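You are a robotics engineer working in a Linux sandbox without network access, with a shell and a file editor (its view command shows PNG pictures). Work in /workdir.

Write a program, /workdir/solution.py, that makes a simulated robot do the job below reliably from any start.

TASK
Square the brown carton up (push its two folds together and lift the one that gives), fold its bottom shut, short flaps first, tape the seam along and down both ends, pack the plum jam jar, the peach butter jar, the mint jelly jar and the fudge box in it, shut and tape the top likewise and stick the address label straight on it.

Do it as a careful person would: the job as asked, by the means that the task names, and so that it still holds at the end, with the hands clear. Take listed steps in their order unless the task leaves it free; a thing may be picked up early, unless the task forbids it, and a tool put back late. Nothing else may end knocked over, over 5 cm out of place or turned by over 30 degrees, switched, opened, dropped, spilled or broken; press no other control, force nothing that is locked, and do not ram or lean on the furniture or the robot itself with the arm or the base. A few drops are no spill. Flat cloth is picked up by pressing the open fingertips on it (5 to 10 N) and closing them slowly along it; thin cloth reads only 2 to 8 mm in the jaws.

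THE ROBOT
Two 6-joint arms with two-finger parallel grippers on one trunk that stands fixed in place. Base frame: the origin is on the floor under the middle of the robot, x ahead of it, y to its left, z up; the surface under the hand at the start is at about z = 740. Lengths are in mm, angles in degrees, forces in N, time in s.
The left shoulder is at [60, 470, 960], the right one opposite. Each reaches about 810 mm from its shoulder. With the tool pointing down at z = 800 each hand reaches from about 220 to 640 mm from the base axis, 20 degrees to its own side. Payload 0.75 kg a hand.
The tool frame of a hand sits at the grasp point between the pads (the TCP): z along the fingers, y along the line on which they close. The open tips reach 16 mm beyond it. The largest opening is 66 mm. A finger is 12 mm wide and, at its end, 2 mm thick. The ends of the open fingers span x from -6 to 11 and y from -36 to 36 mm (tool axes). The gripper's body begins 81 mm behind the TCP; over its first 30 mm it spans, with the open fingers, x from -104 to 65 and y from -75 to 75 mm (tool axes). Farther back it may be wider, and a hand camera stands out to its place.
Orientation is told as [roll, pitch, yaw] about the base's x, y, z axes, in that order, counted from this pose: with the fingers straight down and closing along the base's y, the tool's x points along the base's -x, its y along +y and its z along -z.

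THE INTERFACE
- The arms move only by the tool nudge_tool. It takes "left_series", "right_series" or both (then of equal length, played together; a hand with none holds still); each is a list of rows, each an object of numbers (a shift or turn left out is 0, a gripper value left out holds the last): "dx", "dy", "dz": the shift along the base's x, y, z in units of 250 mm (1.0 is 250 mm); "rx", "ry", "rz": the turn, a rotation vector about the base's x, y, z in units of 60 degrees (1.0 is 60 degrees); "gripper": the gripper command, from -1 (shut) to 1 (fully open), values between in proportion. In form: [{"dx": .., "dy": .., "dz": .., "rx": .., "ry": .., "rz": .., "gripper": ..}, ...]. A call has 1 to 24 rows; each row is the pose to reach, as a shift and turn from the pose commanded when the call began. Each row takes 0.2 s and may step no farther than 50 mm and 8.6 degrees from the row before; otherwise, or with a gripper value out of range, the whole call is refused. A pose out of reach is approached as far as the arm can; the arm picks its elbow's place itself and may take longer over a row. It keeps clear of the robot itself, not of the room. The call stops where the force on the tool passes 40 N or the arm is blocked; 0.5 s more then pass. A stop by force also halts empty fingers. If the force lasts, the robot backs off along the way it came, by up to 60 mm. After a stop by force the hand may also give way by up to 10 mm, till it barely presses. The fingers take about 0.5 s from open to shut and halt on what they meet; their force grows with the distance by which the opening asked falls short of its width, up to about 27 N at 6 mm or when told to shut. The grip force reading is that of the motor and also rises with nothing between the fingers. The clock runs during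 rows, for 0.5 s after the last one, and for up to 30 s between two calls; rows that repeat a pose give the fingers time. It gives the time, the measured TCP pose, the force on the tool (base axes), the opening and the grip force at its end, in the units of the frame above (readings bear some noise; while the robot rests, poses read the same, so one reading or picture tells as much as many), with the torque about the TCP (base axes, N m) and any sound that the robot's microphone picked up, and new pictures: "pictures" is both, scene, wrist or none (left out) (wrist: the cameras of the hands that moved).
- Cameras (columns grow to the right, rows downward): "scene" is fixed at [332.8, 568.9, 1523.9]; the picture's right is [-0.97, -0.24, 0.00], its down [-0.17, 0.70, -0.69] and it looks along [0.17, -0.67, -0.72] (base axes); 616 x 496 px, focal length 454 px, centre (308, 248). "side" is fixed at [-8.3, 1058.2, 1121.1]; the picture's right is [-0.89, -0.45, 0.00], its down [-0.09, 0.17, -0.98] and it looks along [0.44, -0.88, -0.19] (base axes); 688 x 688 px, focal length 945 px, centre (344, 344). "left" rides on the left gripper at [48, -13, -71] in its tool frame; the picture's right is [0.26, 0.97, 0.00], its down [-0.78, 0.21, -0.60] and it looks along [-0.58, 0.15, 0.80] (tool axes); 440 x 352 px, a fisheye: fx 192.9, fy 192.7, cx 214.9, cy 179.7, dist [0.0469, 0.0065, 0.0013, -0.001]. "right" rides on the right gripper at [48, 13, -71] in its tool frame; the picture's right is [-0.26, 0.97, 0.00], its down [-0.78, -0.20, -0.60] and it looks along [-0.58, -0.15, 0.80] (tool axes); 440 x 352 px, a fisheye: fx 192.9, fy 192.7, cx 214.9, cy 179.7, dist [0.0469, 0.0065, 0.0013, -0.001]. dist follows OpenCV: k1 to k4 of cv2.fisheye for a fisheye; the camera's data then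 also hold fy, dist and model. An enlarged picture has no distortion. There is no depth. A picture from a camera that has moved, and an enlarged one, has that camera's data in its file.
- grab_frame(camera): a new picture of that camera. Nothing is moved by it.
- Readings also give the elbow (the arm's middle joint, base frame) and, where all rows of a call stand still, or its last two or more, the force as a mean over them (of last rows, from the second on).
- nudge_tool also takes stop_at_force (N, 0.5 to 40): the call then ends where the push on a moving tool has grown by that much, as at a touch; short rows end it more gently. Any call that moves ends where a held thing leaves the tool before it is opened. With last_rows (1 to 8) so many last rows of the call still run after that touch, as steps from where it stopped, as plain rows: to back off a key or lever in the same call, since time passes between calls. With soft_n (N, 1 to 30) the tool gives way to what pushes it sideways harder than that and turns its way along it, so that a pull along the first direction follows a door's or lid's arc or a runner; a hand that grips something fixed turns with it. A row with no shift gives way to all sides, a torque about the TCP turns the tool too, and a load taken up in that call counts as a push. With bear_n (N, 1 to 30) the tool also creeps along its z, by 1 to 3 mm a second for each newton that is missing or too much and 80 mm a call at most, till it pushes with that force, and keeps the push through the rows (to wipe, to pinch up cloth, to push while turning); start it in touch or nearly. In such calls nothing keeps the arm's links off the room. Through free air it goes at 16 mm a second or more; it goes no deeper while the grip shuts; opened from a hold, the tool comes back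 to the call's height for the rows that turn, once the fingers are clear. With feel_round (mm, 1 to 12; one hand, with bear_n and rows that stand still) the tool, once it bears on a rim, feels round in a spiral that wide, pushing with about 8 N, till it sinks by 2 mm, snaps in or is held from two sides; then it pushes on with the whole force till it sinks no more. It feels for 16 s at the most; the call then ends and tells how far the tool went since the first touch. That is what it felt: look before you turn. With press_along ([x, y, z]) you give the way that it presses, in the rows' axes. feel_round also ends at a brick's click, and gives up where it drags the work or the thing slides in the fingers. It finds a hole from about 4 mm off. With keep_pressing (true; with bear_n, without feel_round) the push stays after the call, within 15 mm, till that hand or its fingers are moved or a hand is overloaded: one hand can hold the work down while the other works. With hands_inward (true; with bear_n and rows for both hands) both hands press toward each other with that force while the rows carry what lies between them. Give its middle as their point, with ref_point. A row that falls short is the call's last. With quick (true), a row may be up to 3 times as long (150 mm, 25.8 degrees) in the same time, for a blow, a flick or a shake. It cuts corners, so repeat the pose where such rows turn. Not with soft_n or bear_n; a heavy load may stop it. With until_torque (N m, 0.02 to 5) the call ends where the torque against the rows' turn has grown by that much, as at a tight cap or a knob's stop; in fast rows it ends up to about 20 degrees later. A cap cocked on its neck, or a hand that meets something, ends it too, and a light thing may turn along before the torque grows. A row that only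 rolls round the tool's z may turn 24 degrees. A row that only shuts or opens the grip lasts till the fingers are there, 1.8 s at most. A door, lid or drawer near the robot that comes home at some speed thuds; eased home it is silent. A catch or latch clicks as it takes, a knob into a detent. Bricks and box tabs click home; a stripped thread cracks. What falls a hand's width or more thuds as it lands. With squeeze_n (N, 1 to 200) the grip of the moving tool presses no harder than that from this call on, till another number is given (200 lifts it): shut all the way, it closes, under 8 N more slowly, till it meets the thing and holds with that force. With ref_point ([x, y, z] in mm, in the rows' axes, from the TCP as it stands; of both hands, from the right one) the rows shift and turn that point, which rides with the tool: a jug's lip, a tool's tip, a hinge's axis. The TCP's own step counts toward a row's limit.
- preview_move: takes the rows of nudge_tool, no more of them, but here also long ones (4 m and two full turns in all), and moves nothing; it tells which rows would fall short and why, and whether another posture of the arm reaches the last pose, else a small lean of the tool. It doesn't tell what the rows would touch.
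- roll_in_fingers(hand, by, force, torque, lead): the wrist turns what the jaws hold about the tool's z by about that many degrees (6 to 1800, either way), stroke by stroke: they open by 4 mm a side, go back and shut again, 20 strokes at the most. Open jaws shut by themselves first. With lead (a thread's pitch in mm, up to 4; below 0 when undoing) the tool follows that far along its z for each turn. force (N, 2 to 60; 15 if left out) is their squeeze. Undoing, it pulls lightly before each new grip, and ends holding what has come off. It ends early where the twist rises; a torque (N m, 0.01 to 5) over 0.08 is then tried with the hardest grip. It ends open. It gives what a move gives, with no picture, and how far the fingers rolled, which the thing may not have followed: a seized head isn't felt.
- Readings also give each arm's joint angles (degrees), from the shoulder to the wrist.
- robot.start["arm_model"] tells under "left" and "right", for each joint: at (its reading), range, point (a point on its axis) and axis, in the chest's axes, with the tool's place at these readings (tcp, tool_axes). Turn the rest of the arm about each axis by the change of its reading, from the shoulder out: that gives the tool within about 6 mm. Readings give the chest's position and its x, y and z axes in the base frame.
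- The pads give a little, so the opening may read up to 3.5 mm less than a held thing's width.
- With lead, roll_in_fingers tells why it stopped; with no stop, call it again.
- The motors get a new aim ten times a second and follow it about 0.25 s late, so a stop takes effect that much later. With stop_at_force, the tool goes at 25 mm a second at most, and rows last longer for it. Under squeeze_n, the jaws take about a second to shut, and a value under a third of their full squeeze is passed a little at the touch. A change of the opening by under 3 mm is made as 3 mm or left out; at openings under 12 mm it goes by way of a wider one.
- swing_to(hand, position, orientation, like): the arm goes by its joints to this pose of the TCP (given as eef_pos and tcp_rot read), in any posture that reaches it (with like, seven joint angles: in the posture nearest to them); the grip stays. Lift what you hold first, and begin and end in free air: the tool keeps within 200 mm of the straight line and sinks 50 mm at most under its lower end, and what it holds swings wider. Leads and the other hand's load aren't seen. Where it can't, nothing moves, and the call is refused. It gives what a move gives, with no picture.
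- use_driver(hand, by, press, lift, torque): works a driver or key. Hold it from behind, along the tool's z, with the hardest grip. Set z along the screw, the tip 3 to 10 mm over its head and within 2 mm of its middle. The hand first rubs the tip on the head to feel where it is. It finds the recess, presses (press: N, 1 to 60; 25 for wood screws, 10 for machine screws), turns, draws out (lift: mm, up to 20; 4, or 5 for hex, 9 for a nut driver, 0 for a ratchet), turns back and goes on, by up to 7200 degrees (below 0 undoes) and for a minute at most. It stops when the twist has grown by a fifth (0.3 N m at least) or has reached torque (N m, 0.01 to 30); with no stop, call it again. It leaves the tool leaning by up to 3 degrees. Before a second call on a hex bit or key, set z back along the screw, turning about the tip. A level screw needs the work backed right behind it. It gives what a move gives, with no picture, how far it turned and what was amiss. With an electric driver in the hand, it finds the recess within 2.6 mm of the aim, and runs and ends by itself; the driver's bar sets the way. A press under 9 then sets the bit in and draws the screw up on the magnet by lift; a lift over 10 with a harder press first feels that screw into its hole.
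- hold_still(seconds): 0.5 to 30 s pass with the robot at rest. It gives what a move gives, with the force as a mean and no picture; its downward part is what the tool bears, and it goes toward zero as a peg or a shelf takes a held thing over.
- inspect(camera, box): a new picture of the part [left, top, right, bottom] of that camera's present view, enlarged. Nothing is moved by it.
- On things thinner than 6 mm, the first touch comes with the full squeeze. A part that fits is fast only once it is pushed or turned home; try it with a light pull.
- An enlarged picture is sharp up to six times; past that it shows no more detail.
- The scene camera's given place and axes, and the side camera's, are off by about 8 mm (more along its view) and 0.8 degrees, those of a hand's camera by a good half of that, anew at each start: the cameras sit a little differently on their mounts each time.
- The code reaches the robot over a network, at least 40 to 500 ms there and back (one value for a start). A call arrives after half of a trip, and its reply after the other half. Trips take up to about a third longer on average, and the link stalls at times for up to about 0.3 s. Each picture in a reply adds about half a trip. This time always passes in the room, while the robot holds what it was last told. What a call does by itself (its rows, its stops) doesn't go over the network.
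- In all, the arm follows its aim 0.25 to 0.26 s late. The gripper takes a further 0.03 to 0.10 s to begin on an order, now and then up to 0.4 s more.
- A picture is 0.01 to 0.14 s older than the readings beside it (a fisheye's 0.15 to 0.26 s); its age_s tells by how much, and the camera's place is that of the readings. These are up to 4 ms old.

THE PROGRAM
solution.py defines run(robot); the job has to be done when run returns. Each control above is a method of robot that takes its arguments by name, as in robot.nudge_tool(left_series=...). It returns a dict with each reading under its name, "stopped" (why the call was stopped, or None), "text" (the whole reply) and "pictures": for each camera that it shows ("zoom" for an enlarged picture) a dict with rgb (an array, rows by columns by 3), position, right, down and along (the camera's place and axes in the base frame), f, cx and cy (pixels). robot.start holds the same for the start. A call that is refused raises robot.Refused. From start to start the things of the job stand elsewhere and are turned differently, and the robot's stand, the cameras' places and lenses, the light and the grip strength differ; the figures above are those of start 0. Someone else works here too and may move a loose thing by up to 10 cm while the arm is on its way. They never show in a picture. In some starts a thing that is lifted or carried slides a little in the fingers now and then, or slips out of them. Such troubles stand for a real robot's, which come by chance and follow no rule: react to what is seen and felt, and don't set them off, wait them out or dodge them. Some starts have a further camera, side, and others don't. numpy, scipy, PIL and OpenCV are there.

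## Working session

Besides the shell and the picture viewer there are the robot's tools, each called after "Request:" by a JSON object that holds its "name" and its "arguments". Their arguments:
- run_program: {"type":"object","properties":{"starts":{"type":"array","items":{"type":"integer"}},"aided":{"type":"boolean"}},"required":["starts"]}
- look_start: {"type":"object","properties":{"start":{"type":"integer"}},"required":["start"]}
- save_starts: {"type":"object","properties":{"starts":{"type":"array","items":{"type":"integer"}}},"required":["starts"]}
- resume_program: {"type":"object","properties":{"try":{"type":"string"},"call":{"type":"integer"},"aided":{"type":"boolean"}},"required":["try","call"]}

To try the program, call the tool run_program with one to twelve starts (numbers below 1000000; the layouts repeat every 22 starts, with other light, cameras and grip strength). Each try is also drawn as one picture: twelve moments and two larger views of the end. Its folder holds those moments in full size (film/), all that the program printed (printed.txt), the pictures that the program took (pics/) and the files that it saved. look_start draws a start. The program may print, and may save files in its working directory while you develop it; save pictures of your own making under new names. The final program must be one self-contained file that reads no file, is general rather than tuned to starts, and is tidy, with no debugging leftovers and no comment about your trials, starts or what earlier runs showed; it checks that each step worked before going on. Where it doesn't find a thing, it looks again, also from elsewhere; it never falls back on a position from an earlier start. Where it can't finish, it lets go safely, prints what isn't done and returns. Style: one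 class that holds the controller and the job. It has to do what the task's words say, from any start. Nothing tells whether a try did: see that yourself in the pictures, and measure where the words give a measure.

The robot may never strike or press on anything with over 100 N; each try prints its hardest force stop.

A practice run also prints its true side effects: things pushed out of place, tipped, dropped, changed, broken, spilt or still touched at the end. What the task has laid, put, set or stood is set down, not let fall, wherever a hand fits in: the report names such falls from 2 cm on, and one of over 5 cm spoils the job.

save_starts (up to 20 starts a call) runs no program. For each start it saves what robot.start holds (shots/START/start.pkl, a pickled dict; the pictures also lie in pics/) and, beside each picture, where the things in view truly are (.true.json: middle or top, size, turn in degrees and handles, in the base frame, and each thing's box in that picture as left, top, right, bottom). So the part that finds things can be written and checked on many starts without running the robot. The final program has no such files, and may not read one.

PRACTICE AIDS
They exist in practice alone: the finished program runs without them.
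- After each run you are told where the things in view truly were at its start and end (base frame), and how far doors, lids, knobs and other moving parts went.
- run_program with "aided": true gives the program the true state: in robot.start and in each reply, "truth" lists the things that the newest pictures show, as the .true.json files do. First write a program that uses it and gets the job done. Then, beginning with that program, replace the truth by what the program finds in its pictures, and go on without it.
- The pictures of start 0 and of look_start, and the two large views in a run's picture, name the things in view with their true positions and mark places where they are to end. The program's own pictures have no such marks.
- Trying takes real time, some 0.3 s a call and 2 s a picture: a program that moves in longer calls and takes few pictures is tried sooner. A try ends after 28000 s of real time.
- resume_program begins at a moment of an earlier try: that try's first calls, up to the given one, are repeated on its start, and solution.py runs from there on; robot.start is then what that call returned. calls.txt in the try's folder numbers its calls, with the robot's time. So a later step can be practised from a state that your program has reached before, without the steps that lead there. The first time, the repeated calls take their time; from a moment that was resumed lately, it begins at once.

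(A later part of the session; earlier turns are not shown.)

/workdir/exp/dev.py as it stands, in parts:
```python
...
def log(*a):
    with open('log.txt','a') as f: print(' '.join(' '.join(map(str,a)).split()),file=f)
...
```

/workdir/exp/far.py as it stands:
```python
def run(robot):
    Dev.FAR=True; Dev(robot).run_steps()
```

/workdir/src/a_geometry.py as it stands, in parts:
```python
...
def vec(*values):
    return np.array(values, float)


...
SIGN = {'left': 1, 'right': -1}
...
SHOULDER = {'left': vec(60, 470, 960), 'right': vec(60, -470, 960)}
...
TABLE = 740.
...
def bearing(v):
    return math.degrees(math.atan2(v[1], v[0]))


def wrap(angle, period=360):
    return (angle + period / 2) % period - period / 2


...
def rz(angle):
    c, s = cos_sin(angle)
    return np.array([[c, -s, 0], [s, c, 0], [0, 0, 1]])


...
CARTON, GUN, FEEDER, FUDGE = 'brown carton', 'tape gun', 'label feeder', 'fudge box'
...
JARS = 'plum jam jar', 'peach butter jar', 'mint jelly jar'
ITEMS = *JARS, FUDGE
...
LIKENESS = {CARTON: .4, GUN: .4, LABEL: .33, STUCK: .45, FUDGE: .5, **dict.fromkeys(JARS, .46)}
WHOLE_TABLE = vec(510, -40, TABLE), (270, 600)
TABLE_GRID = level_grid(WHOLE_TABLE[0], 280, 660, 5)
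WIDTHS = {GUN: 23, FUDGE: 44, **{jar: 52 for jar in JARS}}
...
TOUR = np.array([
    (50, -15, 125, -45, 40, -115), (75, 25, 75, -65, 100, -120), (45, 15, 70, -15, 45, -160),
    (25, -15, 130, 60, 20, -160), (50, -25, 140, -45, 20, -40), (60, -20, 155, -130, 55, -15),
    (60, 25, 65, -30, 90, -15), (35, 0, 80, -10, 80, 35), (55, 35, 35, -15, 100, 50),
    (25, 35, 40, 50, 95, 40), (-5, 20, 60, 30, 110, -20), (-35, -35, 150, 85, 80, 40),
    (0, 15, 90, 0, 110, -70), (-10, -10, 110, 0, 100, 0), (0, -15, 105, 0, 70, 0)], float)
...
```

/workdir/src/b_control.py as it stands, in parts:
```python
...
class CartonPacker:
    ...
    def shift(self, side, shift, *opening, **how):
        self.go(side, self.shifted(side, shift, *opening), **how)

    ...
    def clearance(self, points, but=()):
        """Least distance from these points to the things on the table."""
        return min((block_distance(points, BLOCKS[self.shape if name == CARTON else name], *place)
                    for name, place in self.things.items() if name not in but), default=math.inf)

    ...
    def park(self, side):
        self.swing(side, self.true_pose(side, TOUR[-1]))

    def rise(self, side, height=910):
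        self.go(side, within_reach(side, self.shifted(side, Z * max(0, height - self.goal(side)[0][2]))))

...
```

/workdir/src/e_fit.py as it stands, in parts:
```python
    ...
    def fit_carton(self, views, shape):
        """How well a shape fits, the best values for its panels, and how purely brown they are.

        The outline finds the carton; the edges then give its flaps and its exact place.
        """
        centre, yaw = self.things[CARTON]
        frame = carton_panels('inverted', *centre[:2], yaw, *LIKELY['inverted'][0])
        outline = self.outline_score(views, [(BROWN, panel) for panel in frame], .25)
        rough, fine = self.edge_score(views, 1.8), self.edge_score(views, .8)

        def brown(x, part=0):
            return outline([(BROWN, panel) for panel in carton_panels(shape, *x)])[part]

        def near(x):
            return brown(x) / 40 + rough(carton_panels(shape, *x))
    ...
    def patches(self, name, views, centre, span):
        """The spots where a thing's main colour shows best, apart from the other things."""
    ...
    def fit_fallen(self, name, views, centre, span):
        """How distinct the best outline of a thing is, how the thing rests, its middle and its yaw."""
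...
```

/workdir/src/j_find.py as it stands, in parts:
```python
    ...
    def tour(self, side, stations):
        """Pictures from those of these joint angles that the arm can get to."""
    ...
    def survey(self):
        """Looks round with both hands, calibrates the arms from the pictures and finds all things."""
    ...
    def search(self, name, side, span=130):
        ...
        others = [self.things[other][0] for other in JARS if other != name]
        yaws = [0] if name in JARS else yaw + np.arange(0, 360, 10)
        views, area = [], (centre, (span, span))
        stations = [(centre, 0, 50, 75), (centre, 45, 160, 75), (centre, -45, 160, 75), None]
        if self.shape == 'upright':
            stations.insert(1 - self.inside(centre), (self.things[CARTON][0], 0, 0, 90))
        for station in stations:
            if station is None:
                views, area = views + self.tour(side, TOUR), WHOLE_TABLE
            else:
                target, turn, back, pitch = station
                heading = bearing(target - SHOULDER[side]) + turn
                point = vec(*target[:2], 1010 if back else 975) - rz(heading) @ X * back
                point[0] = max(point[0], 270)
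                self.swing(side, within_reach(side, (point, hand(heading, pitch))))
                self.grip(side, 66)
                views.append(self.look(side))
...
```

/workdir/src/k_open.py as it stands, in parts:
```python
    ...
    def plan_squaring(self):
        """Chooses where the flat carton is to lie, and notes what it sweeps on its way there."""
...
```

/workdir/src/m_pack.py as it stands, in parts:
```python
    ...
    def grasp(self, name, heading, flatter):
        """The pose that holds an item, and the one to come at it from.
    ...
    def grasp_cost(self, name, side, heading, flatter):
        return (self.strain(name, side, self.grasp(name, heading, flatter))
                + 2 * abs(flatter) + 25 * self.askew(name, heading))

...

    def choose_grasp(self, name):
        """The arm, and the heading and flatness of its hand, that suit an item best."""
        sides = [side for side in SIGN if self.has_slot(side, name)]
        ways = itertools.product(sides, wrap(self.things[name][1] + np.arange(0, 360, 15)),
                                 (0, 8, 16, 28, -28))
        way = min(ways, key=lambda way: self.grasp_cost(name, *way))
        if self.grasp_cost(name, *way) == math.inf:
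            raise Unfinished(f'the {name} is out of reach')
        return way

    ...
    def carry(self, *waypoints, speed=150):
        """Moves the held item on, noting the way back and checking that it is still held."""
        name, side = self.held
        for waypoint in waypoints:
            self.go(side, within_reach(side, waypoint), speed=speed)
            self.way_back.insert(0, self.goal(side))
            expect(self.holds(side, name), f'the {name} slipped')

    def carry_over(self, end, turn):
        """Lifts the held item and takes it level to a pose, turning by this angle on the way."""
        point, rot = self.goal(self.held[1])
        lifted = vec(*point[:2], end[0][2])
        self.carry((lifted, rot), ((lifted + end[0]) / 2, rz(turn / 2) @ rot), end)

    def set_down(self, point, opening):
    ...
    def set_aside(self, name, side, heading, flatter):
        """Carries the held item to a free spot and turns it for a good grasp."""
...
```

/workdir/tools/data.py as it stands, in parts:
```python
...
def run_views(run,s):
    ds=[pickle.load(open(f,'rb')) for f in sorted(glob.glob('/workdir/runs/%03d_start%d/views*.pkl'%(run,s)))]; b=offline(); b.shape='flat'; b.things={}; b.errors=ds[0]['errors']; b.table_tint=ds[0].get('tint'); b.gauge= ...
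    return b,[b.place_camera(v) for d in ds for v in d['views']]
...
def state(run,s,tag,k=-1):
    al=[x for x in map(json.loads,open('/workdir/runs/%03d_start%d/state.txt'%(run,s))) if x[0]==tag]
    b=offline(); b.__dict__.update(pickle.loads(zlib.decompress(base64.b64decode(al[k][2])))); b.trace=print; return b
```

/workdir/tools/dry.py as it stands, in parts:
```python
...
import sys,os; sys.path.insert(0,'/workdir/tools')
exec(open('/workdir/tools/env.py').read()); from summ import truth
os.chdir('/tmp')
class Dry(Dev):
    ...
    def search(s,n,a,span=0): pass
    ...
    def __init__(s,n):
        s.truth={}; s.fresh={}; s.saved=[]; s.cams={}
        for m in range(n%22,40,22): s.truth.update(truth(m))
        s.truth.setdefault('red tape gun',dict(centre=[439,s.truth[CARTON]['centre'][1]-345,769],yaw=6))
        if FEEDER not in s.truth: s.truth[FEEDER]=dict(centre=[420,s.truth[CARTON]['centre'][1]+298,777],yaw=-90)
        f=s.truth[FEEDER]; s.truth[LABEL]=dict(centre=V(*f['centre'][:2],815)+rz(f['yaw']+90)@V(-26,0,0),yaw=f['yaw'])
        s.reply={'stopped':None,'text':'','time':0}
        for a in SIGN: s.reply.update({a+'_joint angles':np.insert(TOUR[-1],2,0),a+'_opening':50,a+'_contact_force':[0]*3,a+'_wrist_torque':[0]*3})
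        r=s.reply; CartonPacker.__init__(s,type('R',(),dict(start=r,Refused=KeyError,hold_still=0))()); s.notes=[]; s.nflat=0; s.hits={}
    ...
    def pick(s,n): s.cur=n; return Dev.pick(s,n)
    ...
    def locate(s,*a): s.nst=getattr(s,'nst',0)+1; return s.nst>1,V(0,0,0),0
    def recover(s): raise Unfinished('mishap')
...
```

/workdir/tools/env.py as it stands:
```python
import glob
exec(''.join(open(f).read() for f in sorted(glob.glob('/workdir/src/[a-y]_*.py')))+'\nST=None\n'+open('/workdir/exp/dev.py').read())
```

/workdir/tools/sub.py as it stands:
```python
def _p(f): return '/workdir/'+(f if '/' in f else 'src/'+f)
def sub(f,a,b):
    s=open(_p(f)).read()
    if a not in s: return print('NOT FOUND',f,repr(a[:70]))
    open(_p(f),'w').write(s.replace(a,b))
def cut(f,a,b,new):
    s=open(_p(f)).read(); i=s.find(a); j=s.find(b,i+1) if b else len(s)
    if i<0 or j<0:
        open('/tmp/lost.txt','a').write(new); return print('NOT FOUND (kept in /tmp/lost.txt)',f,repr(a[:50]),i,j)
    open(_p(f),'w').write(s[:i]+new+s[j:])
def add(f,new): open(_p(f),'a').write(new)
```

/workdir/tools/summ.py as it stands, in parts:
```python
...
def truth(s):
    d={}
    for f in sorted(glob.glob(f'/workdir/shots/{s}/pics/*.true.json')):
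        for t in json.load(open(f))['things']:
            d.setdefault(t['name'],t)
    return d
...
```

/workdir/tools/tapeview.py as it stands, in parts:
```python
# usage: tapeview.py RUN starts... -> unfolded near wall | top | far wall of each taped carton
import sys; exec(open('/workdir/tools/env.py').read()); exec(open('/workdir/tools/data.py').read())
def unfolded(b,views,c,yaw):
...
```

View /workdir/view/a.jpg

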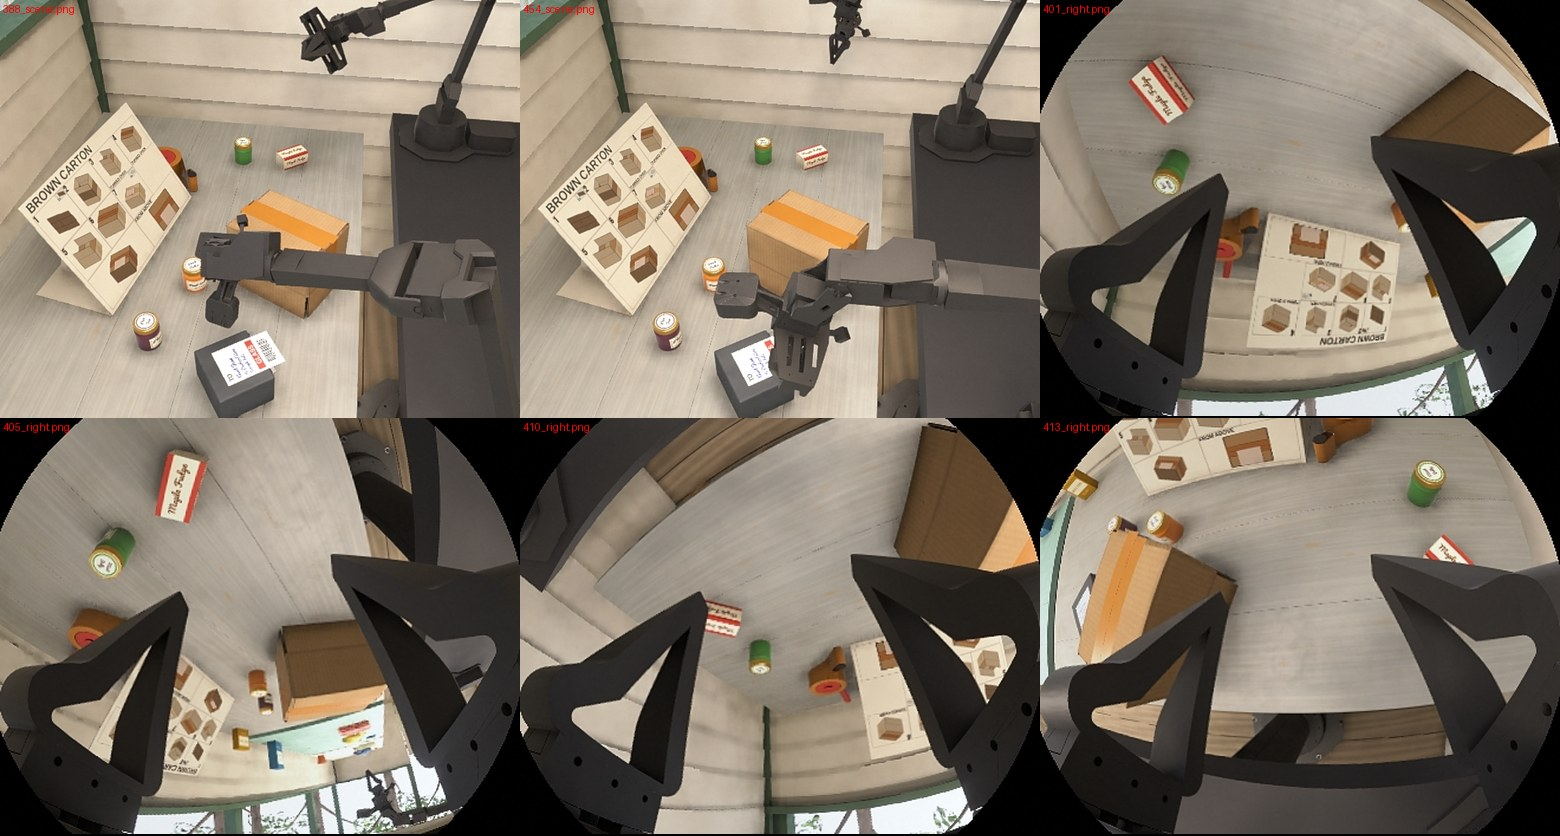

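```bash
cd /workdir && sed -n '/def fit_fallen/,$p' src/e_fit.py; sed -n '/def locate(/,$p' src/d_see.py; cat rs; cat tools/data.py | head -40
```

```text
    def fit_fallen(self, name, views, centre, span):
        """How distinct the best outline of a thing is, how the thing rests, its middle and its yaw."""
        def solids(x, rest, scale=1):
            turn, height = RESTS[name][rest]
            return [(colour, (corners * scale - corners.mean(0) * (scale - 1) - GUN_CENTRE * (name == GUN))
                     @ (rz(x[2]) @ turn).T + (*x[:2], floor + height)) for colour, corners in SOLIDS[name]]

        fits = []
        for spot in itertools.islice(self.patches(name, views, centre, span), 3):
            floor = TABLE + BOTTOM * self.inside(spot)
            score = self.outline_score(views, [part for yaw in range(0, 360, 90)
                                               for part in solids((*spot[:2], yaw), None, 1.2)], .15)
            for rest, (_, height) in RESTS[name].items():
                def fit(x):
                    return score(solids(x, rest))[0]

                tried = [vec(*(spot - corners.mean(0))[:2], yaw) for yaw in range(0, 360, 15)
                         for _, corners in solids((0, 0, yaw), rest)[:2]]
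                x = max((self.best_fit(fit, start, vec(12, 12, 12))
                         for start in sorted(tried, key=fit)[-2:]), key=fit)
                total, purity = score(solids(x, rest))
                distinct = np.clip(purity - score(solids(x, rest, 1.4))[1], 0, 2.5 * max(purity, 0))
                fits.append((total * distinct, distinct, rest, vec(*x[:2], floor + height), wrap(x[2])))
        return max(fits, key=lambda fit: fit[0])[1:]
    def locate(self, name, views, centre, span, yaws, avoid=()):
        """The same, first roughly and then to the millimetre."""
        step = 5 if name in (CARTON, GUN) else 3
        _, centre, yaw = self.match_pattern(name, views, centre, span, yaws, step, avoid)
        yaws = [0] if name in JARS else yaw + np.arange(-6, 6.1, 1.5)
        fit, centre, yaw = self.match_pattern(name, views, centre, (9, 9), yaws, step / 3)
        return fit, vec(*centre[:2], PATTERNS[name][0][0]), yaw

    def locate_again(self, name, *where):
        """The same for a thing that may have been moved or dropped."""
        finds = [self.locate(name, *where)]
        if name == FUDGE:
            fit, *place = self.locate(TIPPED, *where)
            finds.append((fit - .08, *place))
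        return max(finds, key=lambda find: find[0])
#!/usr/bin/env python3
# ./rs START:TAG | RUN/START:TAG@CALL ... : one rescue test for several resume points (chosen by the robot's time)
import json,pickle,base64,zlib,sys,glob
S={}
for a in sys.argv[1:]:
    run,a=a.split('/') if '/' in a else (90,a); a,_,call=a.partition('@')
    a,_,k=a.partition('+'); s,tag=a.split(':'); d='/workdir/runs/%03d_start%s'%(int(run),s); al=list(map(json.loads,open(d+'/state.txt')))
    c=pickle.loads(zlib.decompress(base64.b64decode([x for x in al if x[0]=='survey'][-1][2])))['things']['tape gun'][0]
    _,t,st=[x for x in al if x[0]==tag][int(k or 0)]; C=[l.split() for l in open(d+'/calls.txt') if l.split()[0].isdigit()]
    if call: t=[float(l[1]) for l in C if l[0]==call][0]; tag='held'
    n=[l[0] for l in C if float(l[1])<=t+.051][-1]
    print(a,n,end='; '); S[t]=st,(float(c[0]),float(c[1])),tag
src=''.join(open(f).read() for f in sorted(glob.glob('/workdir/src/[a-y]_*.py')))
open('/workdir/solution.py','w').write(src+'\nST=None\nSTS=%r\n'%S+open('/workdir/exp/dev.py').read()+open('/workdir/exp/r1.py').read())
import sys; sys.path.insert(0,'/workdir/tools')
exec(open('/workdir/tools/tcal.py').read().split("if __name__")[0]); from summ import truth as shot_truth
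from PIL import Image
def run_views(run,s):
    ds=[pickle.load(open(f,'rb')) for f in sorted(glob.glob('/workdir/runs/%03d_start%d/views*.pkl'%(run,s)))]; b=offline(); b.shape='flat'; b.things={}; b.errors=ds[0]['errors']; b.table_tint=ds[0].get('tint'); b.gauge=ds[0].get('gauge')
    return b,[b.place_camera(v) for d in ds for v in d['views']]
def tours():
    E=pickle.load(open('/workdir/data/errors.pkl','rb'))
    for n in (2,3,14):
        b=offline(); b.errors=E[n]; vs,t=tour(b,n); yield n,b,vs,{**shot_truth(n),**t}
    for f in sorted(glob.glob('/workdir/runs/*/views.pkl')):
        r,s=f.split('/')[3].split('_start'); b,vs=run_views(int(r),int(s)); vs=[v for v in vs if v['by']=='survey'][:26]
        if vs and int(s) not in tours.seen:
            tours.seen.add(int(s)); t=dict(shot_truth(int(s)%22)) if int(s)<22 else {}
            for v in vs: t.update(v['truth'])
            yield int(s),b,vs,t
tours.seen={2,3,14}
def sheet(ims,cols,path='/workdir/view/a.jpg'):
    h,w=ims[0].shape[:2]; M=np.zeros((h*((len(ims)-1)//cols+1),w*cols,3),'u1')
    for i,m in enumerate(ims): M[i//cols*h:][:h,i%cols*w:][:,:w]=m if m.ndim==3 else m[...,None]
    Image.fromarray(M).save(path,quality=88)
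def draw(b,v,solids,col,im=None):
    im=v['rgb'].copy() if im is None else im
    for _,c in solids:
        n=len(c); prs=[(i,j) for i in range(n) for j in range(i) if (n==8 and bin(i^j).count('1')==1) or (n==4 and i^j!=3) or (n>8 and i-j==2)]
        for i,j in prs: cv2.polylines(im,[(b.project(v,np.linspace(c[i],c[j],9))*16).astype(np.int32)],False,col,1,cv2.LINE_AA,4)
    return im
def load(run,s):
    b,vs=run_views(run,s); b.table_tint={s:np.zeros(3) for s in SIGN}; b.balance_colours(vs[:26]); return b,vs
def surveys(first=79):
    for f in sorted(glob.glob('/workdir/runs/*/views.pkl')):
        r,s=map(int,f.split('/')[3].split('_start'))
        if r<first: continue
        b,al=run_views(r,s); vs=[v for v in al if v['step']=='survey' and v['by'] in('tour','survey')][:28 if r>=84 else 26]
        t={}
        for v in vs: t.update(v['truth'])
        if len(vs)<20 or not all(j in t for j in JARS): continue
        b.table_tint={k:np.zeros(3) for k in SIGN}; b.balance_colours(vs)
        if b.gauge is None: b.gauge=vec(0,0,0)
        yield (r,s),b,vs,t,al
```

```bash
cd /workdir && sed -n '/def outline_score/,/def fit_fallen/p' src/e_fit.py; cat > /tmp/v.py <<'E'
exec(open('/workdir/tools/env.py').read()); exec(open('/workdir/tools/data.py').read())
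b,vs=run_views(125,220); b.shape='inverted'
sv=[v for v in vs if v['by'] in('search','tour') and v['step']=='bottom']
b.things=dict(sv[-1]['things']); print(len(sv),b.things[GUN],[v['truth'].get('red tape gun') for v in sv if 'red tape gun' in v['truth']][:1])
for views in (sv[:3],sv):
  for area in ((b.things[GUN][0],(240,240)),WHOLE_TABLE,(vec(580,-40,TABLE),(340,600))):
    print(len(views),area[1],[np.round(p) for p in itertools.islice(b.patches(GUN,views,*area),3)],b.fit_fallen(GUN,views,*area),b.locate(GUN,views,*area,range(0,360,10)))
E
time python3 /tmp/v.py
```

```text
    def outline_score(self, views, solids, margin):
        """A function that tells how well the outlines of (colour, corners) solids fit the views.

        The views are resampled as plain cameras that frame the given solids with a margin.
        """
        frames, colours = [], sorted({colour for colour, _ in solids if colour})
        for view in views:
            rays = np.vstack([corners for _, corners in solids]) - view['eye']
            along = unit(unit(rays).mean(0))
            right = unit(np.cross(view['axes'][:, 1], along))
            axes = np.c_[right, np.cross(along, right), along]
            focal = 160 / min(np.abs(rays @ axes[:, :2] / (rays @ axes[:, 2:])).max() + margin, 1.7)
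            grid = view['eye'] + level_grid(Z * focal, 160, 160, 1).swapaxes(0, 1) @ axes.T
            layers = [self.sample(view, self.evidence(view, colour), grid) for colour in colours]
            for layer in layers:
                known = np.abs(layer)
                layer -= .6 * known * cv2.blur(layer, (21, 21)) / (cv2.blur(known, (21, 21)) + 1e-3)
            frames.append((view['eye'], axes, focal, layers))

        def score(solids):
            total = area = 0
            for eye, axes, focal, layers in frames:
                canvas = np.zeros((321, 321), np.uint8)
                for colour, corners in sorted(solids, key=lambda solid: -math.dist(solid[1].mean(0), eye)):
                    local = (corners - eye) @ axes
                    pixels = 16 * (local[:, :2] * focal / np.maximum(local[:, 2:], 5) + 160)
                    cv2.fillConvexPoly(canvas, cv2.convexHull(pixels.astype(np.int32)),
                                       colours.index(colour) + 1 if colour else 0, shift=4)
                for i, layer in enumerate(layers):
                    covered = layer[canvas == i + 1]
                    total, area = total + covered.sum(), area + np.abs(covered).sum()
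            return total, total / (area + 1)
        return score

    def edge_score(self, views, blur):
        """A function that tells how well the visible edges of panels lie on edges in the views."""
        slopes, along = [], np.linspace(.06, .94, 9)[:, None]
        for view in views:
            smooth = cv2.GaussianBlur(self.tints(view)[..., :3], (0, 0), blur) * blur
            down, right = np.gradient(smooth, axis=(0, 1))
            slopes.append(np.dstack([(right**2).sum(2), 2 * (right * down).sum(2), (down**2).sum(2),
                                     cv2.erode(self.clear_of_hands(view), np.ones((5, 5)))]))

        def score(panels):
            begin, end = (panels[:, corners].reshape(-1, 1, 3) for corners in ([0, 0, 3, 3], [1, 2, 1, 2]))
            points, sides = begin + (end - begin) * along, panels[:, 1:3] - panels[:, :1]
            normals = unit(np.cross(sides[:, :1], sides[:, 1:]))
            to_panel = np.linalg.inv(np.concatenate([sides, normals], 1))
            local, total = (points.reshape(-1, 3) - panels[:, :1]) @ to_panel, 0
            for view, slope in zip(views, slopes):
                eye = (view['eye'] - panels[:, :1]) @ to_panel
                hit = eye + (local - eye) * eye[..., 2:] / (eye - local + 1e-9)[..., 2:]
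                hidden = ((local[..., 2] * np.sign(eye[..., 2]) < -1)
                          & (np.abs(hit[..., :2] - .5).max(-1) < .495)).any(0)
                pixels = self.project(view, points).astype(np.float32)
                dx, dy = np.moveaxis(np.gradient(pixels, axis=1), 2, 0)
                xx, xy, yy, seen = np.moveaxis(cv2.remap(slope, pixels, None, cv2.INTER_LINEAR), 2, 0)
                length = np.hypot(dx, dy) + 1e-6
                across = np.sqrt(np.abs(xx * dy * dy - xy * dx * dy + yy * dx * dx)) / length
                total += (seen * length * (across / (across + .1) - .25)).ravel() @ ~hidden
            return total
        return score

    @staticmethod
    def best_fit(score, start, steps):
        """Improves the first values of `start`, as many as there are steps."""
        x, rest = start[:len(steps)], start[len(steps):]
        for scale in (1, .3):
            simplex = x + np.vstack([0 * steps, np.diag(steps * scale)])
            x = minimize(lambda x: -score(np.r_[x, rest]), x, method='Nelder-Mead', options={
                'initial_simplex': simplex, 'xatol': .15, 'fatol': math.inf, 'maxfev': 500}).x
        return np.r_[x, rest]

    def fit_carton(self, views, shape):
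        """How well a shape fits, the best values for its panels, and how purely brown they are.

        The outline finds the carton; the edges then give its flaps and its exact place.
        """
        centre, yaw = self.things[CARTON]
        frame = carton_panels('inverted', *centre[:2], yaw, *LIKELY['inverted'][0])
        outline = self.outline_score(views, [(BROWN, panel) for panel in frame], .25)
        rough, fine = self.edge_score(views, 1.8), self.edge_score(views, .8)

        def brown(x, part=0):
            return outline([(BROWN, panel) for panel in carton_panels(shape, *x)])[part]

        def near(x):
            return brown(x) / 40 + rough(carton_panels(shape, *x))

        def exact(x):
            return fine(carton_panels(shape, *x)) - (x[3]**2 / 2 if len(x) > 4 else 0)

        steps = vec(20, 20, 12, 12)[:4 if shape == 'tube' else 3]
        tried = [vec(centre[0] + x, centre[1] + y, yaw + turn, *rest)
                 for x, y, turn, rest in itertools.product(
                     (0, -55, 55), (0, -55, 55), (0, -30, 30, -60, 60, 90), LIKELY[shape])]
        starts = [max(tried[:len(LIKELY[shape])], key=brown)] + sorted(tried, key=brown)[-3:]
        fits = [self.best_fit(brown, start, steps) for start in starts]
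        x = max((np.r_[x[:2], yaw + wrap(x[2] - yaw, 180), x[3:]] for x in fits), key=near)
        for part in (.25, .15):
            for i in range(4, len(x)):
                x = max((np.r_[x[:i], bend, x[i + 1:]] for bend in range(-15, 121 if i > 5 else 94, 3)),
                        key=near)
            x = self.best_fit(near, x, steps * part)
        x = self.best_fit(exact, x, vec(2, 2, 1, 1.5, 3, 3, 3, 3)[:len(x)])
        return near(x), x, brown(x, 1)

    def fit_gun(self, view):
        """How the hand holds the gun, and how purely the gun's colours fill its outline."""
        point, rot = self.true_pose('right', view['joints'])

        def grip(x):
            return x[:3], from_rotvec(x[3:]) @ GUN_GRIP[1]

        def solids(x):
            place, turn = grip(x)
            return [(colour, point + (corners - place) @ turn @ rot.T) for colour, corners in SOLIDS[GUN][:3]]

        def fit(x):
            return score(solids(x))[0] - 240 * np.log1p(((x - usual) / spread)**2).sum()

        usual, spread = vec(40, 0, -2, 0, -4, 0), vec(80, 3.5, 3.5, 2.5, 5, 80)
        score = self.outline_score([view], solids(usual), .1)
        tried = [usual + (u, 0, 0, 0, pivot, turn) for u, pivot, turn in itertools.product(
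            (-16, -8, 0, 8), (-20, -10, 0, 10), (0, 8, 16))]
        x = self.best_fit(fit, max(tried, key=fit), vec(5, 2, 3, 2, 4, 4))
        return grip(x), score(solids(x))[1]

    def patches(self, name, views, centre, span):
        """The spots where a thing's main colour shows best, apart from the other things."""
        grid = level_grid(vec(*centre[:2], TABLE + 35), *span, 4)
        found = cv2.blur(self.has_colour(self.top_view(views, grid), SOLIDS[name][0][0]), (7, 7))
        while found.max() > -2:
            spot = grid[np.unravel_index(found.argmax(), found.shape)]
            found[outside(grid, *spot[:2], 0, 0, 45) < 0] = -2
            if self.clearance(spot[None], [name, CARTON]) > 0:
                yield spot

    def fit_fallen(self, name, views, centre, span):
17 (array([ 420.97, -258.79, 1153.93]), 0) []
3 (240, 240) [array([ 493., -439.,  775.]), array([ 181., -499.,  775.]), array([ 181., -451.,  775.])] (np.float32(0.0), None, array([ 363.91, -695.51,  769.  ]), np.float64(-44.6666666666672)) (np.float32(0.21244405), array([429.31, -83.79, 796.  ]), np.float64(324.5))
3 (270, 600) [array([ 494., -440.,  775.]), array([ 410., -448.,  775.]), array([ 486., -388.,  775.])] (np.float32(0.2568118), 'standing', array([ 787.58, -283.53,  789.  ]), np.float64(-161.54528426677956)) (np.float32(0.37681425), array([ 775., -325.,  796.]), np.float64(327.0))
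3 (340, 600) [array([ 832., -356.,  775.]), array([ 868., -328.,  775.]), array([ 920., -320.,  775.])] (np.float32(1.0318954), None, array([ 841.34, -330.36,  769.  ]), np.float64(175.44803463179153)) (np.float32(0.57185304), array([ 848.33, -330.  ,  796.  ]), np.float64(177.0))
17 (240, 240) [array([ 497., -439.,  775.]), array([ 181., -499.,  775.]), array([ 181., -451.,  775.])] (np.float32(0.0), None, array([ 1698.51, -1593.92,   769.  ]), np.float64(53.66666666666538)) (np.float32(0.2038764), array([500.97, -35.46, 796.  ]), np.float64(207.0))
17 (270, 600) [array([ 494., -440.,  775.]), array([ 410., -448.,  775.]), array([ 486., -388.,  775.])] (np.float32(0.0), None, array([ 1695.54, -1595.13,   769.  ]), np.float64(53.66666666666538)) (np.float32(0.39410987), array([ 776.67, -321.67,  796.  ]), np.float64(323.0))
17 (340, 600) [array([ 816., -344.,  775.]), array([ 912., -316.,  775.]), array([ 860., -332.,  775.])] (np.float32(0.9938592), None, array([ 840.76, -330.  ,  769.  ]), np.float64(177.03359612956416)) (np.float32(0.6489514), array([ 846.67, -330.  ,  796.  ]), np.float64(177.0))
real	0m58.192s
user	0m56.043s
sys	0m0.935s
```

```bash
cd /workdir && cat > /tmp/m.py <<'E'
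exec(open('/workdir/tools/env.py').read()); from summ import truth
import re,glob
D={}
for n in range(22):
    t={}
    for m in range(n,40,22): t.update(truth(m))
    D[n]={k:(round(min(math.dist(t[k]['centre'][:2],s[:2]) for s in SHOULDER.values()))) for k in ITEMS if k in t}
    f=t[FUDGE]; print(n,list(D[n].values()),round(abs(wrap(f['yaw']-bearing(vec(*f['centre'])-SHOULDER['right']),180))),end=' | ')
print()
runs=0;mv=[]
for f in sorted(glob.glob('/workdir/runs/*/log.txt')):
    r=int(f.split('/')[3][:3])
    if r not in(84,86,88,106,107,125): continue
    runs+=1; L=open(f).read().split('\n')
    for a,b in zip(L,L[1:]):
        if a.startswith('! seen') and b.startswith('! searched'):
            x=re.search(r'\[(.*)\]',b).group(1).split()
            mv.append((f.split('/')[3],b.split()[2],round(float(x[0])),round(float(x[1]))))
print(runs,len(mv),mv)
E
python3 /tmp/m.py
```

```text
Traceback (most recent call last):
  File "/tmp/m.py", line 1, in <module>
    exec(open('/workdir/tools/env.py').read()); from summ import truth
                                                ^^^^^^^^^^^^^^^^^^^^^^
ModuleNotFoundError: No module named 'summ'
```

```bash
cd /workdir && sed -i "1s|^|import sys; sys.path.insert(0,'/workdir/tools'); |" /tmp/m.py && python3 /tmp/m.py
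```

```text
0 [660, 691, 537, 396] 33 | 1 [495, 664, 515, 409] 53 | 2 [659, 604, 529, 660] 85 | 3 [513, 524, 442, 636] 29 | 4 [541, 645, 667, 282] 18 | 5 [606, 451, 612, 486] 56 | 6 [220, 650, 675, 443] 8 | 7 [461, 312, 347, 469] 37 | 8 [659, 615, 486, 684] 18 | 9 [427, 533, 502, 672] 35 | 10 [494, 358, 702, 344] 34 | 11 [547, 371, 401, 640] 57 | 12 [700, 701, 688, 472] 88 | 13 [459, 594, 617, 510] 15 | 14 [654, 560, 606, 515] 22 | 15 [564, 704, 280, 637] 17 | 16 [672, 445, 599, 644] 11 | 17 [587, 540, 650, 627] 39 | 18 [666, 466, 393, 620] 17 | 19 [639, 474, 667, 372] 1 | 20 [604, 570, 712, 433] 78 | 21 [703, 588, 462, 641] 9 | 
60 110 [('084_start50', 'plum', 0, -1), ('084_start50', 'plum', -1, 1), ('084_start50', 'plum', 0, 0), ('084_start50', 'plum', 0, -1), ('084_start50', 'plum', 1, 0), ('084_start50', 'plum', 0, 0), ('084_start50', 'plum', 0, -1), ('084_start50', 'plum', -1, 1), ('084_start50', 'plum', 1, -1), ('084_start50', 'plum', 0, 0), ('084_start50', 'plum', -1, 1), ('084_start50', 'plum', 1, -1), ('084_start50', 'plum', 0, -1), ('084_start50', 'plum', -1, 1), ('084_start50', 'plum', 0, 0), ('084_start50', 'plum', 0, 0), ('084_start50', 'plum', 0, 0), ('084_start50', 'plum', 1, -1), ('084_start50', 'plum', -1, 0), ('084_start50', 'plum', 0, 0), ('084_start50', 'plum', 0, 0), ('084_start50', 'plum', 1, -1), ('084_start50', 'plum', -1, 0), ('084_start50', 'plum', 1, 0), ('084_start50', 'plum', 0, -1), ('084_start50', 'plum', -1, 1), ('084_start50', 'plum', 1, -1), ('084_start50', 'plum', -1, 1), ('084_start50', 'plum', 0, 0), ('084_start50', 'plum', 1, -1), ('084_start50', 'plum', -1, 0), ('084_start50', 'plum', 0, 0), ('084_start50', 'plum', 1, -1), ('084_start50', 'plum', -1, 1), ('084_start50', 'plum', 0, 0), ('084_start50', 'plum', 0, 0), ('084_start50',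 'plum', 0, -1), ('084_start50', 'plum', 0, 0), ('084_start50', 'plum', -1, 1), ('084_start50', 'plum', 0, 0), ('084_start50', 'plum', 0, 0), ('084_start50', 'plum', 1, -1), ('086_start133', 'plum', 63, 39), ('086_start134', 'tape', 112, 138), ('086_start134', 'tape', 7, 5), ('086_start136', 'peach', -68, -27), ('086_start139', 'peach', -6, -66), ('086_start139', 'fudge', 9, -14), ('086_start148', 'fudge', 8, 93), ('086_start149', 'peach', -32, -41), ('086_start50', 'fudge', 46, -42), ('088_start167', 'plum', -13, -46), ('088_start167', 'peach', -22, 47), ('088_start167', 'peach', -3, 13), ('088_start167', 'peach', 0, 1), ('088_start167', 'peach', 0, 0), ('088_start167', 'peach', 0, 0), ('088_start167', 'peach', 0, 0), ('088_start167', 'peach', 6, -6), ('088_start167', 'peach', 5, -6), ('088_start167', 'peach', 5, -6), ('088_start167', 'peach', 5, -6), ('088_start167', 'peach', 5, -6), ('088_start167', 'peach', 6, -6), ('088_start167', 'peach', 5, -6), ('088_start167', 'peach', 6, -6), ('088_start167', 'peach', 5, -6), ('088_start167', 'peach', 6, -6), ('088_start167', 'peach', 5, -6), ('088_start167', 'peach', 6, -6), ('088_start167', 'peach', 5, -6), ('088_start167', 'peach', 6, -6), ('088_start167', 'peach', 6, -6), ('088_start167', 'peach', 6, -6), ('088_start167', 'peach', 5, -6), ('088_start167', 'peach', 4, -6), ('088_start167', 'peach', 5, -6), ('088_start167', 'peach', 5, -6), ('088_start167', 'peach', 6, -6), ('088_start167', 'peach', 6, -6), ('088_start167', 'peach', 5, -6), ('088_start167', 'peach', 5, -6), ('088_start167', 'peach', 5, -6), ('088_start167', 'peach', 5, -6), ('088_start167', 'peach', 5, -6), ('088_start167', 'peach', 5, -6), ('088_start167', 'peach', 5, -6), ('088_start167', 'peach', 5, -6), ('088_start167', 'peach', 5, -6), ('088_start167', 'peach',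 5, -6), ('088_start167', 'peach', 5, -6), ('088_start167', 'peach', 6, -6), ('088_start167', 'peach', 5, -6), ('088_start167', 'peach', 5, -6), ('088_start167', 'peach', 5, -6), ('088_start167', 'peach', 6, -6), ('088_start167', 'peach', 5, -6), ('088_start167', 'peach', 5, -6), ('088_start167', 'peach', 5, -6), ('088_start167', 'peach', 5, -6), ('088_start168', 'plum', 37, 67), ('106_start201', 'tape', -12, 13), ('106_start207', 'peach', 71, 33), ('107_start212', 'plum', 82, -2), ('107_start213', 'plum', -4, 59), ('107_start215', 'peach', 42, -55), ('107_start216', 'peach', -64, 9), ('107_start217', 'peach', -10, 79), ('125_start222', 'fudge', 83, 28), ('125_start225', 'peach', 55, 60)]
```

```bash
cd /workdir && python3 - <<'E'
exec(open('tools/sub.py').read())
sub('j_find.py',"views, area = views + self.tour(side, TOUR), WHOLE_TABLE","views, area = views + self.tour(side, TOUR), FAR_AND_WIDE")
sub('a_geometry.py',"WHOLE_TABLE = vec(510, -40, TABLE), (270, 600)\n","WHOLE_TABLE, FAR_AND_WIDE = (vec(510, -40, TABLE), (270, 600)), (vec(580, -40, TABLE), (340, 640))\n")
sub('m_pack.py',"(0, 8, 16, 28, -28))","(0, 8, 16, 28, 40, -28))")
E
grep -n -B3 -A3 "left the tool" runs/125_start220/calls.txt | cut -c1-150 | tail; awk '$1>=325 && $1<=345' runs/125_start220/calls.txt | cut -c1-110; cut -c1-30 runs/125_start220/state.txt
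```

```text
325 499.9 s nudge_tool
326 503.8 s nudge_tool
327 506.6 s nudge_tool
328 508.7 s nudge_tool
329 512.1 s nudge_tool
330 517.2 s nudge_tool
331 518.3 s hold_still
332 518.3 s grab_frame
333 519.2 s nudge_tool
334 520.0 s nudge_tool
335 520.9 s nudge_tool
336 522.9 s nudge_tool
337 524.0 s nudge_tool
338 525.4 s nudge_tool
339 526.5 s nudge_tool
340 528.1 s nudge_tool
341 529.6 s nudge_tool
342 533.8 s nudge_tool
343 535.7 s nudge_tool
344 538.0 s nudge_tool
345 541.8 s nudge_tool
["survey", 98.1, "eJyUtwlYjlHX
["lane", 144.8, "eJyUtwlczd/X9
["open", 223.3, "eJyMdwlcTl3Xd
["stand", 250.0, "eJyMdwlYjd3X
["short", 284.1, "eJyMtwlcjd/X
```

```bash
cd /workdir && awk '$1>=345 && $1<=362' runs/125_start220/calls.txt | cut -c1-110 | tr '\n' ';'; cat runs/125_start220/pics/388_scene.json | head -c 400
```

```text
345 541.8 s nudge_tool;346 541.8 s grab_frame;347 542.6 s nudge_tool;348 543.9 s nudge_tool;349 545.3 s nudge_tool;350 546.2 s nudge_tool;351 547.0 s nudge_tool;352 548.3 s nudge_tool;353 549.6 s nudge_tool;354 550.7 s nudge_tool;355 552.5 s swing_to;356 556.0 s swing_to;357 557.5 s nudge_tool;358 558.6 s hold_still;359 558.6 s grab_frame;360 563.7 s swing_to;361 564.8 s nudge_tool;362 565.9 s hold_still;{"position": [342.5, 885.5, 1698.4], "right": [-0.9885, -0.1513, 0.0], "down": [-0.099, 0.6467, -0.7563], "along": [0.1144, -0.7476, -0.6542], "f": 661.4, "cx": 308.0, "cy": 248.0, "age_s": 0.083}
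```

```bash
cd /workdir && ./rs 125/220:short@345
```

```text
220:short 346; 
```

Request:
{"name": "resume_program", "arguments": {"try": "125_start220", "call": 345, "aided": true}}

```text
start 220: the program ran to its end; ended at 770 s after 151 calls; force stops 0; side effects: none; picture: runs/126_start220/film.png
truly, at the start (base frame, mm): brown carton middle [447.0, 60.0, 742.0], turned -79.0 degrees; plum jam jar middle [674.0, 227.0, 773.0], turned -86.0 degrees; brown carton inside top [406.0, 53.0, 816.0], turned -79.0 degrees; peach butter jar middle [618.0, 63.0, 773.0], turned -141.0 degrees; mint jelly jar middle [595.0, -428.0, 773.0], turned 21.0 degrees; fudge box middle [455.0, -438.0, 760.0], turned -142.0 degrees; address label middle [457.0, 285.0, 815.0], turned -54.0 degrees; brown carton left bottom flap middle [362.0, 72.0, 748.0], turned to 0.0 degrees (shut 90.0, open 0.0); brown carton back bottom flap middle [391.0, -98.0, 751.0], turned to 0.0 degrees (shut 90.0, open 0.0); brown carton front bottom flap middle [363.0, 44.0, 742.0], turned to 0.0 degrees (shut 90.0, open 0.0); brown carton left wall middle [442.0, 88.0, 748.0], turned to 2.0 degrees (shut 90.0, open 0.0); brown carton back wall middle [474.0, -82.0, 751.0], turned to 178.0 degrees (shut 90.0, open 0.0); red tape gun middle [439.0, -263.0, 769.0], turned 6.0 degrees; brown carton left top flap middle [522.0, 103.0, 748.0], turned to 0.0 degrees (shut 90.0, open 0.0); label feeder middle [479.0, 301.0, 777.0], turned -54.0 degrees; brown carton front top flap middle [531.0, 76.0, 742.0], turned to 0.0 degrees (shut 90.0, open 0.0)
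truly, at the end (base frame, mm): brown carton middle [383.0, -51.0, 861.0], turned -26.0 degrees; plum jam jar middle [674.0, 227.0, 773.0], turned -86.0 degrees; brown carton inside top [415.0, 16.0, 904.0], turned -26.0 degrees; peach butter jar middle [618.0, 63.0, 773.0], turned -141.0 degrees; mint jelly jar middle [595.0, -429.0, 773.0], turned 22.0 degrees; fudge box middle [455.0, -438.0, 760.0], turned -142.0 degrees; address label middle [457.0, 285.0, 815.0], turned -54.0 degrees; label feeder middle [479.0, 301.0, 777.0], turned -54.0 degrees; red tape gun middle [449.0, -258.0, 769.0], turned 7.0 degrees; brown carton back wall middle [453.0, 80.0, 861.0], turned to 92.7 degrees (shut 90.0, open 0.0)
truly, parts that move: brown carton left bottom flap turns from 90 (shut) to 0 (open) degrees: 0 at the start, -0.3 to 167.9 on the way, 96.4 at the end; brown carton back bottom flap turns from 90 (shut) to 0 (open) degrees: 0 at the start, -0.4 to 90.5 on the way, 90 at the end; brown carton front bottom flap turns from 90 (shut) to 0 (open) degrees: 0 at the start, 0 to 91 on the way, 90.4 at the end; brown carton left wall turns from 90 (shut) to 0 (open) degrees: 2 at the start, 2 to 135 on the way, 87.3 at the end; brown carton back wall turns from 90 (shut) to 0 (open) degrees: 178 at the start, 45 to 178 on the way, 92.7 at the end; brown carton left top flap turns from 90 (shut) to 0 (open) degrees: 0 at the start, 0 to 0 on the way, 0 at the end; brown carton front top flap turns from 90 (shut) to 0 (open) degrees: 0 at the start, -0.8 to 3.7 on the way, 0.8 at the end; brown carton back top flap turns from 90 (shut) to 0 (open) degrees: 0 at the start, -0.7 to 3 on the way, 0 at the end
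```

```bash
cd /workdir && cut -c1-190 runs/126_start220/log.txt | tail -50
```

```text
! searched tape gun 0.26 [ -86.7 248.3 -357.9] 277.0
! searched tape gun 0.24 [ 243.3 -113.3 -357.9] 167.0
! searched tape gun 0.22 [ -56.7 248.3 -357.9] 218.5
! fallen 0.0 None [ 379.9 -655.5 769. ] 3.333333333332803
! searched tape gun 0.64 [ 427.4 -72.9 -357.9] 177.0
! fetch inf
! draw right 110 66 [ 7.1 -0.4 -7.1] [-130. 0. 0.]
took T [ 813. -207. 769.] -133.0 0 | l e[-2 2 2] F[ 1 -1 0] o14 | r e[ 2 -6 -1] F[-6 -4 2] o17
drawn T [ 661. -204. 769.] -134.0 0 | l e[-2 2 2] F[0 0 0] o14 | r e[ 0 -2 -8] F[5 1 0] o11
! searched tape gun 0.45 [-51.7 128.3 27. ] 50.0
! searched tape gun 0.45 [-51.7 128.3 27. ] 50.0
! searched tape gun 0.61 [-58.3 126.7 27. ] 48.5
! fetch inf
! draw right 13 0 [ 2.4 1. -9.7] [-130. 0. 0.]
took T [ 664. -202. 769.] -134.0 0 | l e[0 0 1] F[ 1 -1 0] o14 | r e[ 4 2 19] F[-10 -5 17] o0
drawn T [ 604. -213. 769.] -147.0 0 | l e[0 0 1] F[0 0 0] o14 | r e[5 0 7] F[3 2 0] o0
! searched tape gun 0.67 [ 71.7 -10. 27. ] 347.0
! fetch 71.86657680645826
! draw right 10 0 [ 2.4 1.1 -9.7] [-112.6 -65. 0. ]
took T [ 610. -211. 769.] -147.0 0 | l e[0 0 1] F[0 0 0] o14 | r e[ 5 2 19] F[-8 -3 21] o0
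drawn T [ 506. -273. 769.] -147.0 0 | l e[0 0 1] F[0 1 0] o14 | r e[11 6 20] F[ 7 5 13] o0
! searched tape gun 0.77 [10. 3.3 27. ] 0.0
! fetch 33.876573026343486
raised 20 T [ 488. -284. 815.] -147.0 19 | l e[0 0 0] F[-1 0 0] o14 | r e[-1 1 -5] F[-1 1 -6] o22
raised 45 T [ 454. -305. 863.] -148.0 45 | l e[0 0 0] F[0 0 0] o14 | r e[-2 0 -5] F[ 0 0 -4] o22
raised 70 T [ 414. -330. 889.] -150.0 71 | l e[0 0 0] F[ 0 -1 0] o14 | r e[ 1 2 -5] F[ 6 4 -4] o22
hanging T [ 403. -305. 974.] -151.0 73 | l e[0 0 0] F[0 0 0] o14 | r e[ 1 1 -2] F[ 5 2 -1] o21
over T [ 608. -245. 956.] 7.0 71 | l e[0 0 0] F[0 0 0] o14 | r e[ 0 -1 0] F[ 2 2 -6] o22
! searched tape gun 0.61 [10. 5. 0.] 1.5
END (440.0, -261.6666666666667) [449.0, -258.0, 769.0] 7.0 0
```

```bash
cd /workdir && grep -n "FAR_AND_WIDE\|28, 40" src/*.py && cat mk && cat exp/drop.py | head -30 && ls runs | tail -3
```

```text
src/a_geometry.py:265:WHOLE_TABLE, FAR_AND_WIDE = (vec(510, -40, TABLE), (270, 600)), (vec(580, -40, TABLE), (340, 640))
src/j_find.py:102:                views, area = views + self.tour(side, TOUR), FAR_AND_WIDE
src/m_pack.py:44:                                 (0, 8, 16, 28, 40, -28))
#!/bin/bash
# usage: ./mk CLASS [first [last [run start tag]]]   builds a dev solution.py; prints the call number to resume from
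cd /workdir; cat src/[a-y]_*.py > solution.py
python3 - "$@" >> solution.py <<'P'
import json,sys,glob
a=sys.argv[1:]+['']*6; st=None
if a[3]:
    d='/workdir/runs/%03d_start%s'%(int(a[3]),a[4])
    tag,t,st=[x for x in map(json.loads,open(d+'/state.txt')) if str(x[0])==a[5]][-1]
    n=[l.split()[0] for l in open(d+'/calls.txt') if l.split()[0].isdigit() and float(l.split()[1])<=t+.051][-1]
    print('resume',d,n,file=sys.stderr)
print('\nST=',repr(st)); print(open('/workdir/exp/dev.py').read())
print(open(a[0]).read() if a[0].endswith('.py') else 'def run(robot): %s(robot).run_steps(%r,%r)'%tuple(a[:3]))
P
python3 -c "import ast;ast.parse(open('/workdir/solution.py').read())"
import random
class Drop(Dev):
    def three(b,name,side,centre):
        for turn in (0,50,-50):
            heading = bearing(centre - SHOULDER[side]) + turn
            point = vec(*centre[:2], 1010) - rz(heading) @ X * 50
            try:
                b.swing(side, within_reach(side, (point, hand(heading, 75)))); b.grip(side,66); b.look(side); b.saved[-1]['name']=name; b.saved[-1]['drop']=centre
            except Mishap as e: log('no view',e)
        b.snap('scene'); t=b.truth.get(TN.get(name,name)); log('DROPPED',name,'from',centre,'->',b.own(t['centre']),'yaw',t['yaw'],'tilt',t['tilt'],t.get('handles'),t.get('size'))
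        b.things[name]=b.own(t['centre']),t['yaw']
    def fall(b,side,shift):
        with contextlib.suppress(Mishap): b.go(side,within_reach(side,b.shifted(side,shift,66)),hold=3)
        b.payload[side]=0; b.held=None; b.robot.hold_still(seconds=2)
    def job(b):
        b.step='survey'; b.survey(); b.state('survey'); b.step='drop'; b.plan_squaring()
        rnd=random.Random(int(b.things[CARTON][0][0]*100))
        try:
            old=b.things[CARTON]; b.things[CARTON]=b.work_place()+Z*rnd.choice((911,911,840)),SEAM
            b.take_gun(); path=[b.goal('right')]+[b.roller_at(*p) for p in ((160,100,50),(155,80,68),(150,55,84),(145,-45,84))]
            i=rnd.choice((0,0,1,2,3,3)); f=rnd.random()*.8; p=blend(path[i],path[i+1],f)
            b.go('right',*path[1:i+1],p,speed=100); log('gun at',i,round(f,2)); c=p[0]
            b.fall('right',unit(path[i+1][0]-p[0])*15); b.things[CARTON]=old; b.back_off('right'); b.three(GUN,'right',c+X*60); b.state('gun')
        except Exception as e: log('gun failed',repr(e))
        for name in ITEMS:
            try:
                side,heading,flatter=b.pick(name); h=rnd.choice((60,95,95,140,200))
                spot=b.free_spot(name,side); point,rot=b.goal(side); d=unit(V(*(spot-point)[:2],0)+(rnd.random()*20,rnd.random()*20,0))
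                b.carry((V(*point[:2],785+h),rot)); c=b.goal(side)[0]; b.fall(side,d*rnd.choice((10,30,60))); log('height',h); b.rise(side); b.three(name,side,c); b.state(name[:4])
            except Exception as e: log(name,'failed',repr(e)); b.held=None; b.recover()
125_start230
125_start231
126_start220
```

```bash
cd /workdir && cat > exp/far.py <<'E'
class Far(Dev):
    def job(b):
        b.step='survey'; b.survey(); b.state('survey'); b.step='far'; b.plan_squaring()
        for name,D in ((JARS[2],772),(JARS[0],765),(FUDGE,748)):
            try:
                side='left' if b.things[name][0][1]>0 else 'right'; k=SIGN[side]; fl=28 if name==FUDGE else 40
                a=min(range(-25,15,3),key=lambda a:abs(a+5)-5*min(90,b.clearance((SHOULDER[side]*(1,1,0)+Z*TABLE+rz(k*a)@X*np.linspace(D-150,D,4)[:,None,None].repeat(1,1)[:,0]),[name])))
                spot=SHOULDER[side]*(1,1,0)+Z*TABLE+rz(k*a)@X*D
                def choose(n):
                    hs=wrap(b.things[n][1]+np.arange(0,360,15)); return side,min(hs,key=lambda h:b.grasp_cost(n,side,h,fl)),fl
                b.choose_grasp=choose; s,h,f=b.pick(name); del b.choose_grasp
                b.things[name]=spot,k*a; point,rot=b.grasp(name,k*a,fl)[0]; near=point-rz(k*a)@X*120
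                b.carry_over((near+Z*95,rot),k*a-h); b.carry((near+Z*15,rot),(point+Z*15,rot),speed=60); b.set_down(point-Z,66)
                b.shift(side,-rz(k*a)@X*60); b.rise(side); b.park(side); b.search(name,side)
                t=b.truth[name]; log('PLACED',name,round(math.dist(b.things[name][0][:2],SHOULDER[side][:2])),t['centre'],t['tilt']); b.park(side)
                s,h,f=b.pick(name); b.set_aside(name,s,h,f); b.park(side); b.search(name,side); t=b.truth[name]; log('BACK',name,t['centre'],t['tilt'])
            except Exception as e: log(name,'FAILED',repr(e),traceback.format_exc()[-300:]); b.__dict__.pop('choose_grasp',0); b.recover(); b.lost=None
def run(robot):
    b=Far(robot); b.cams={}; b.job()
E
./mk exp/far.py
```

```text
(no output)
```

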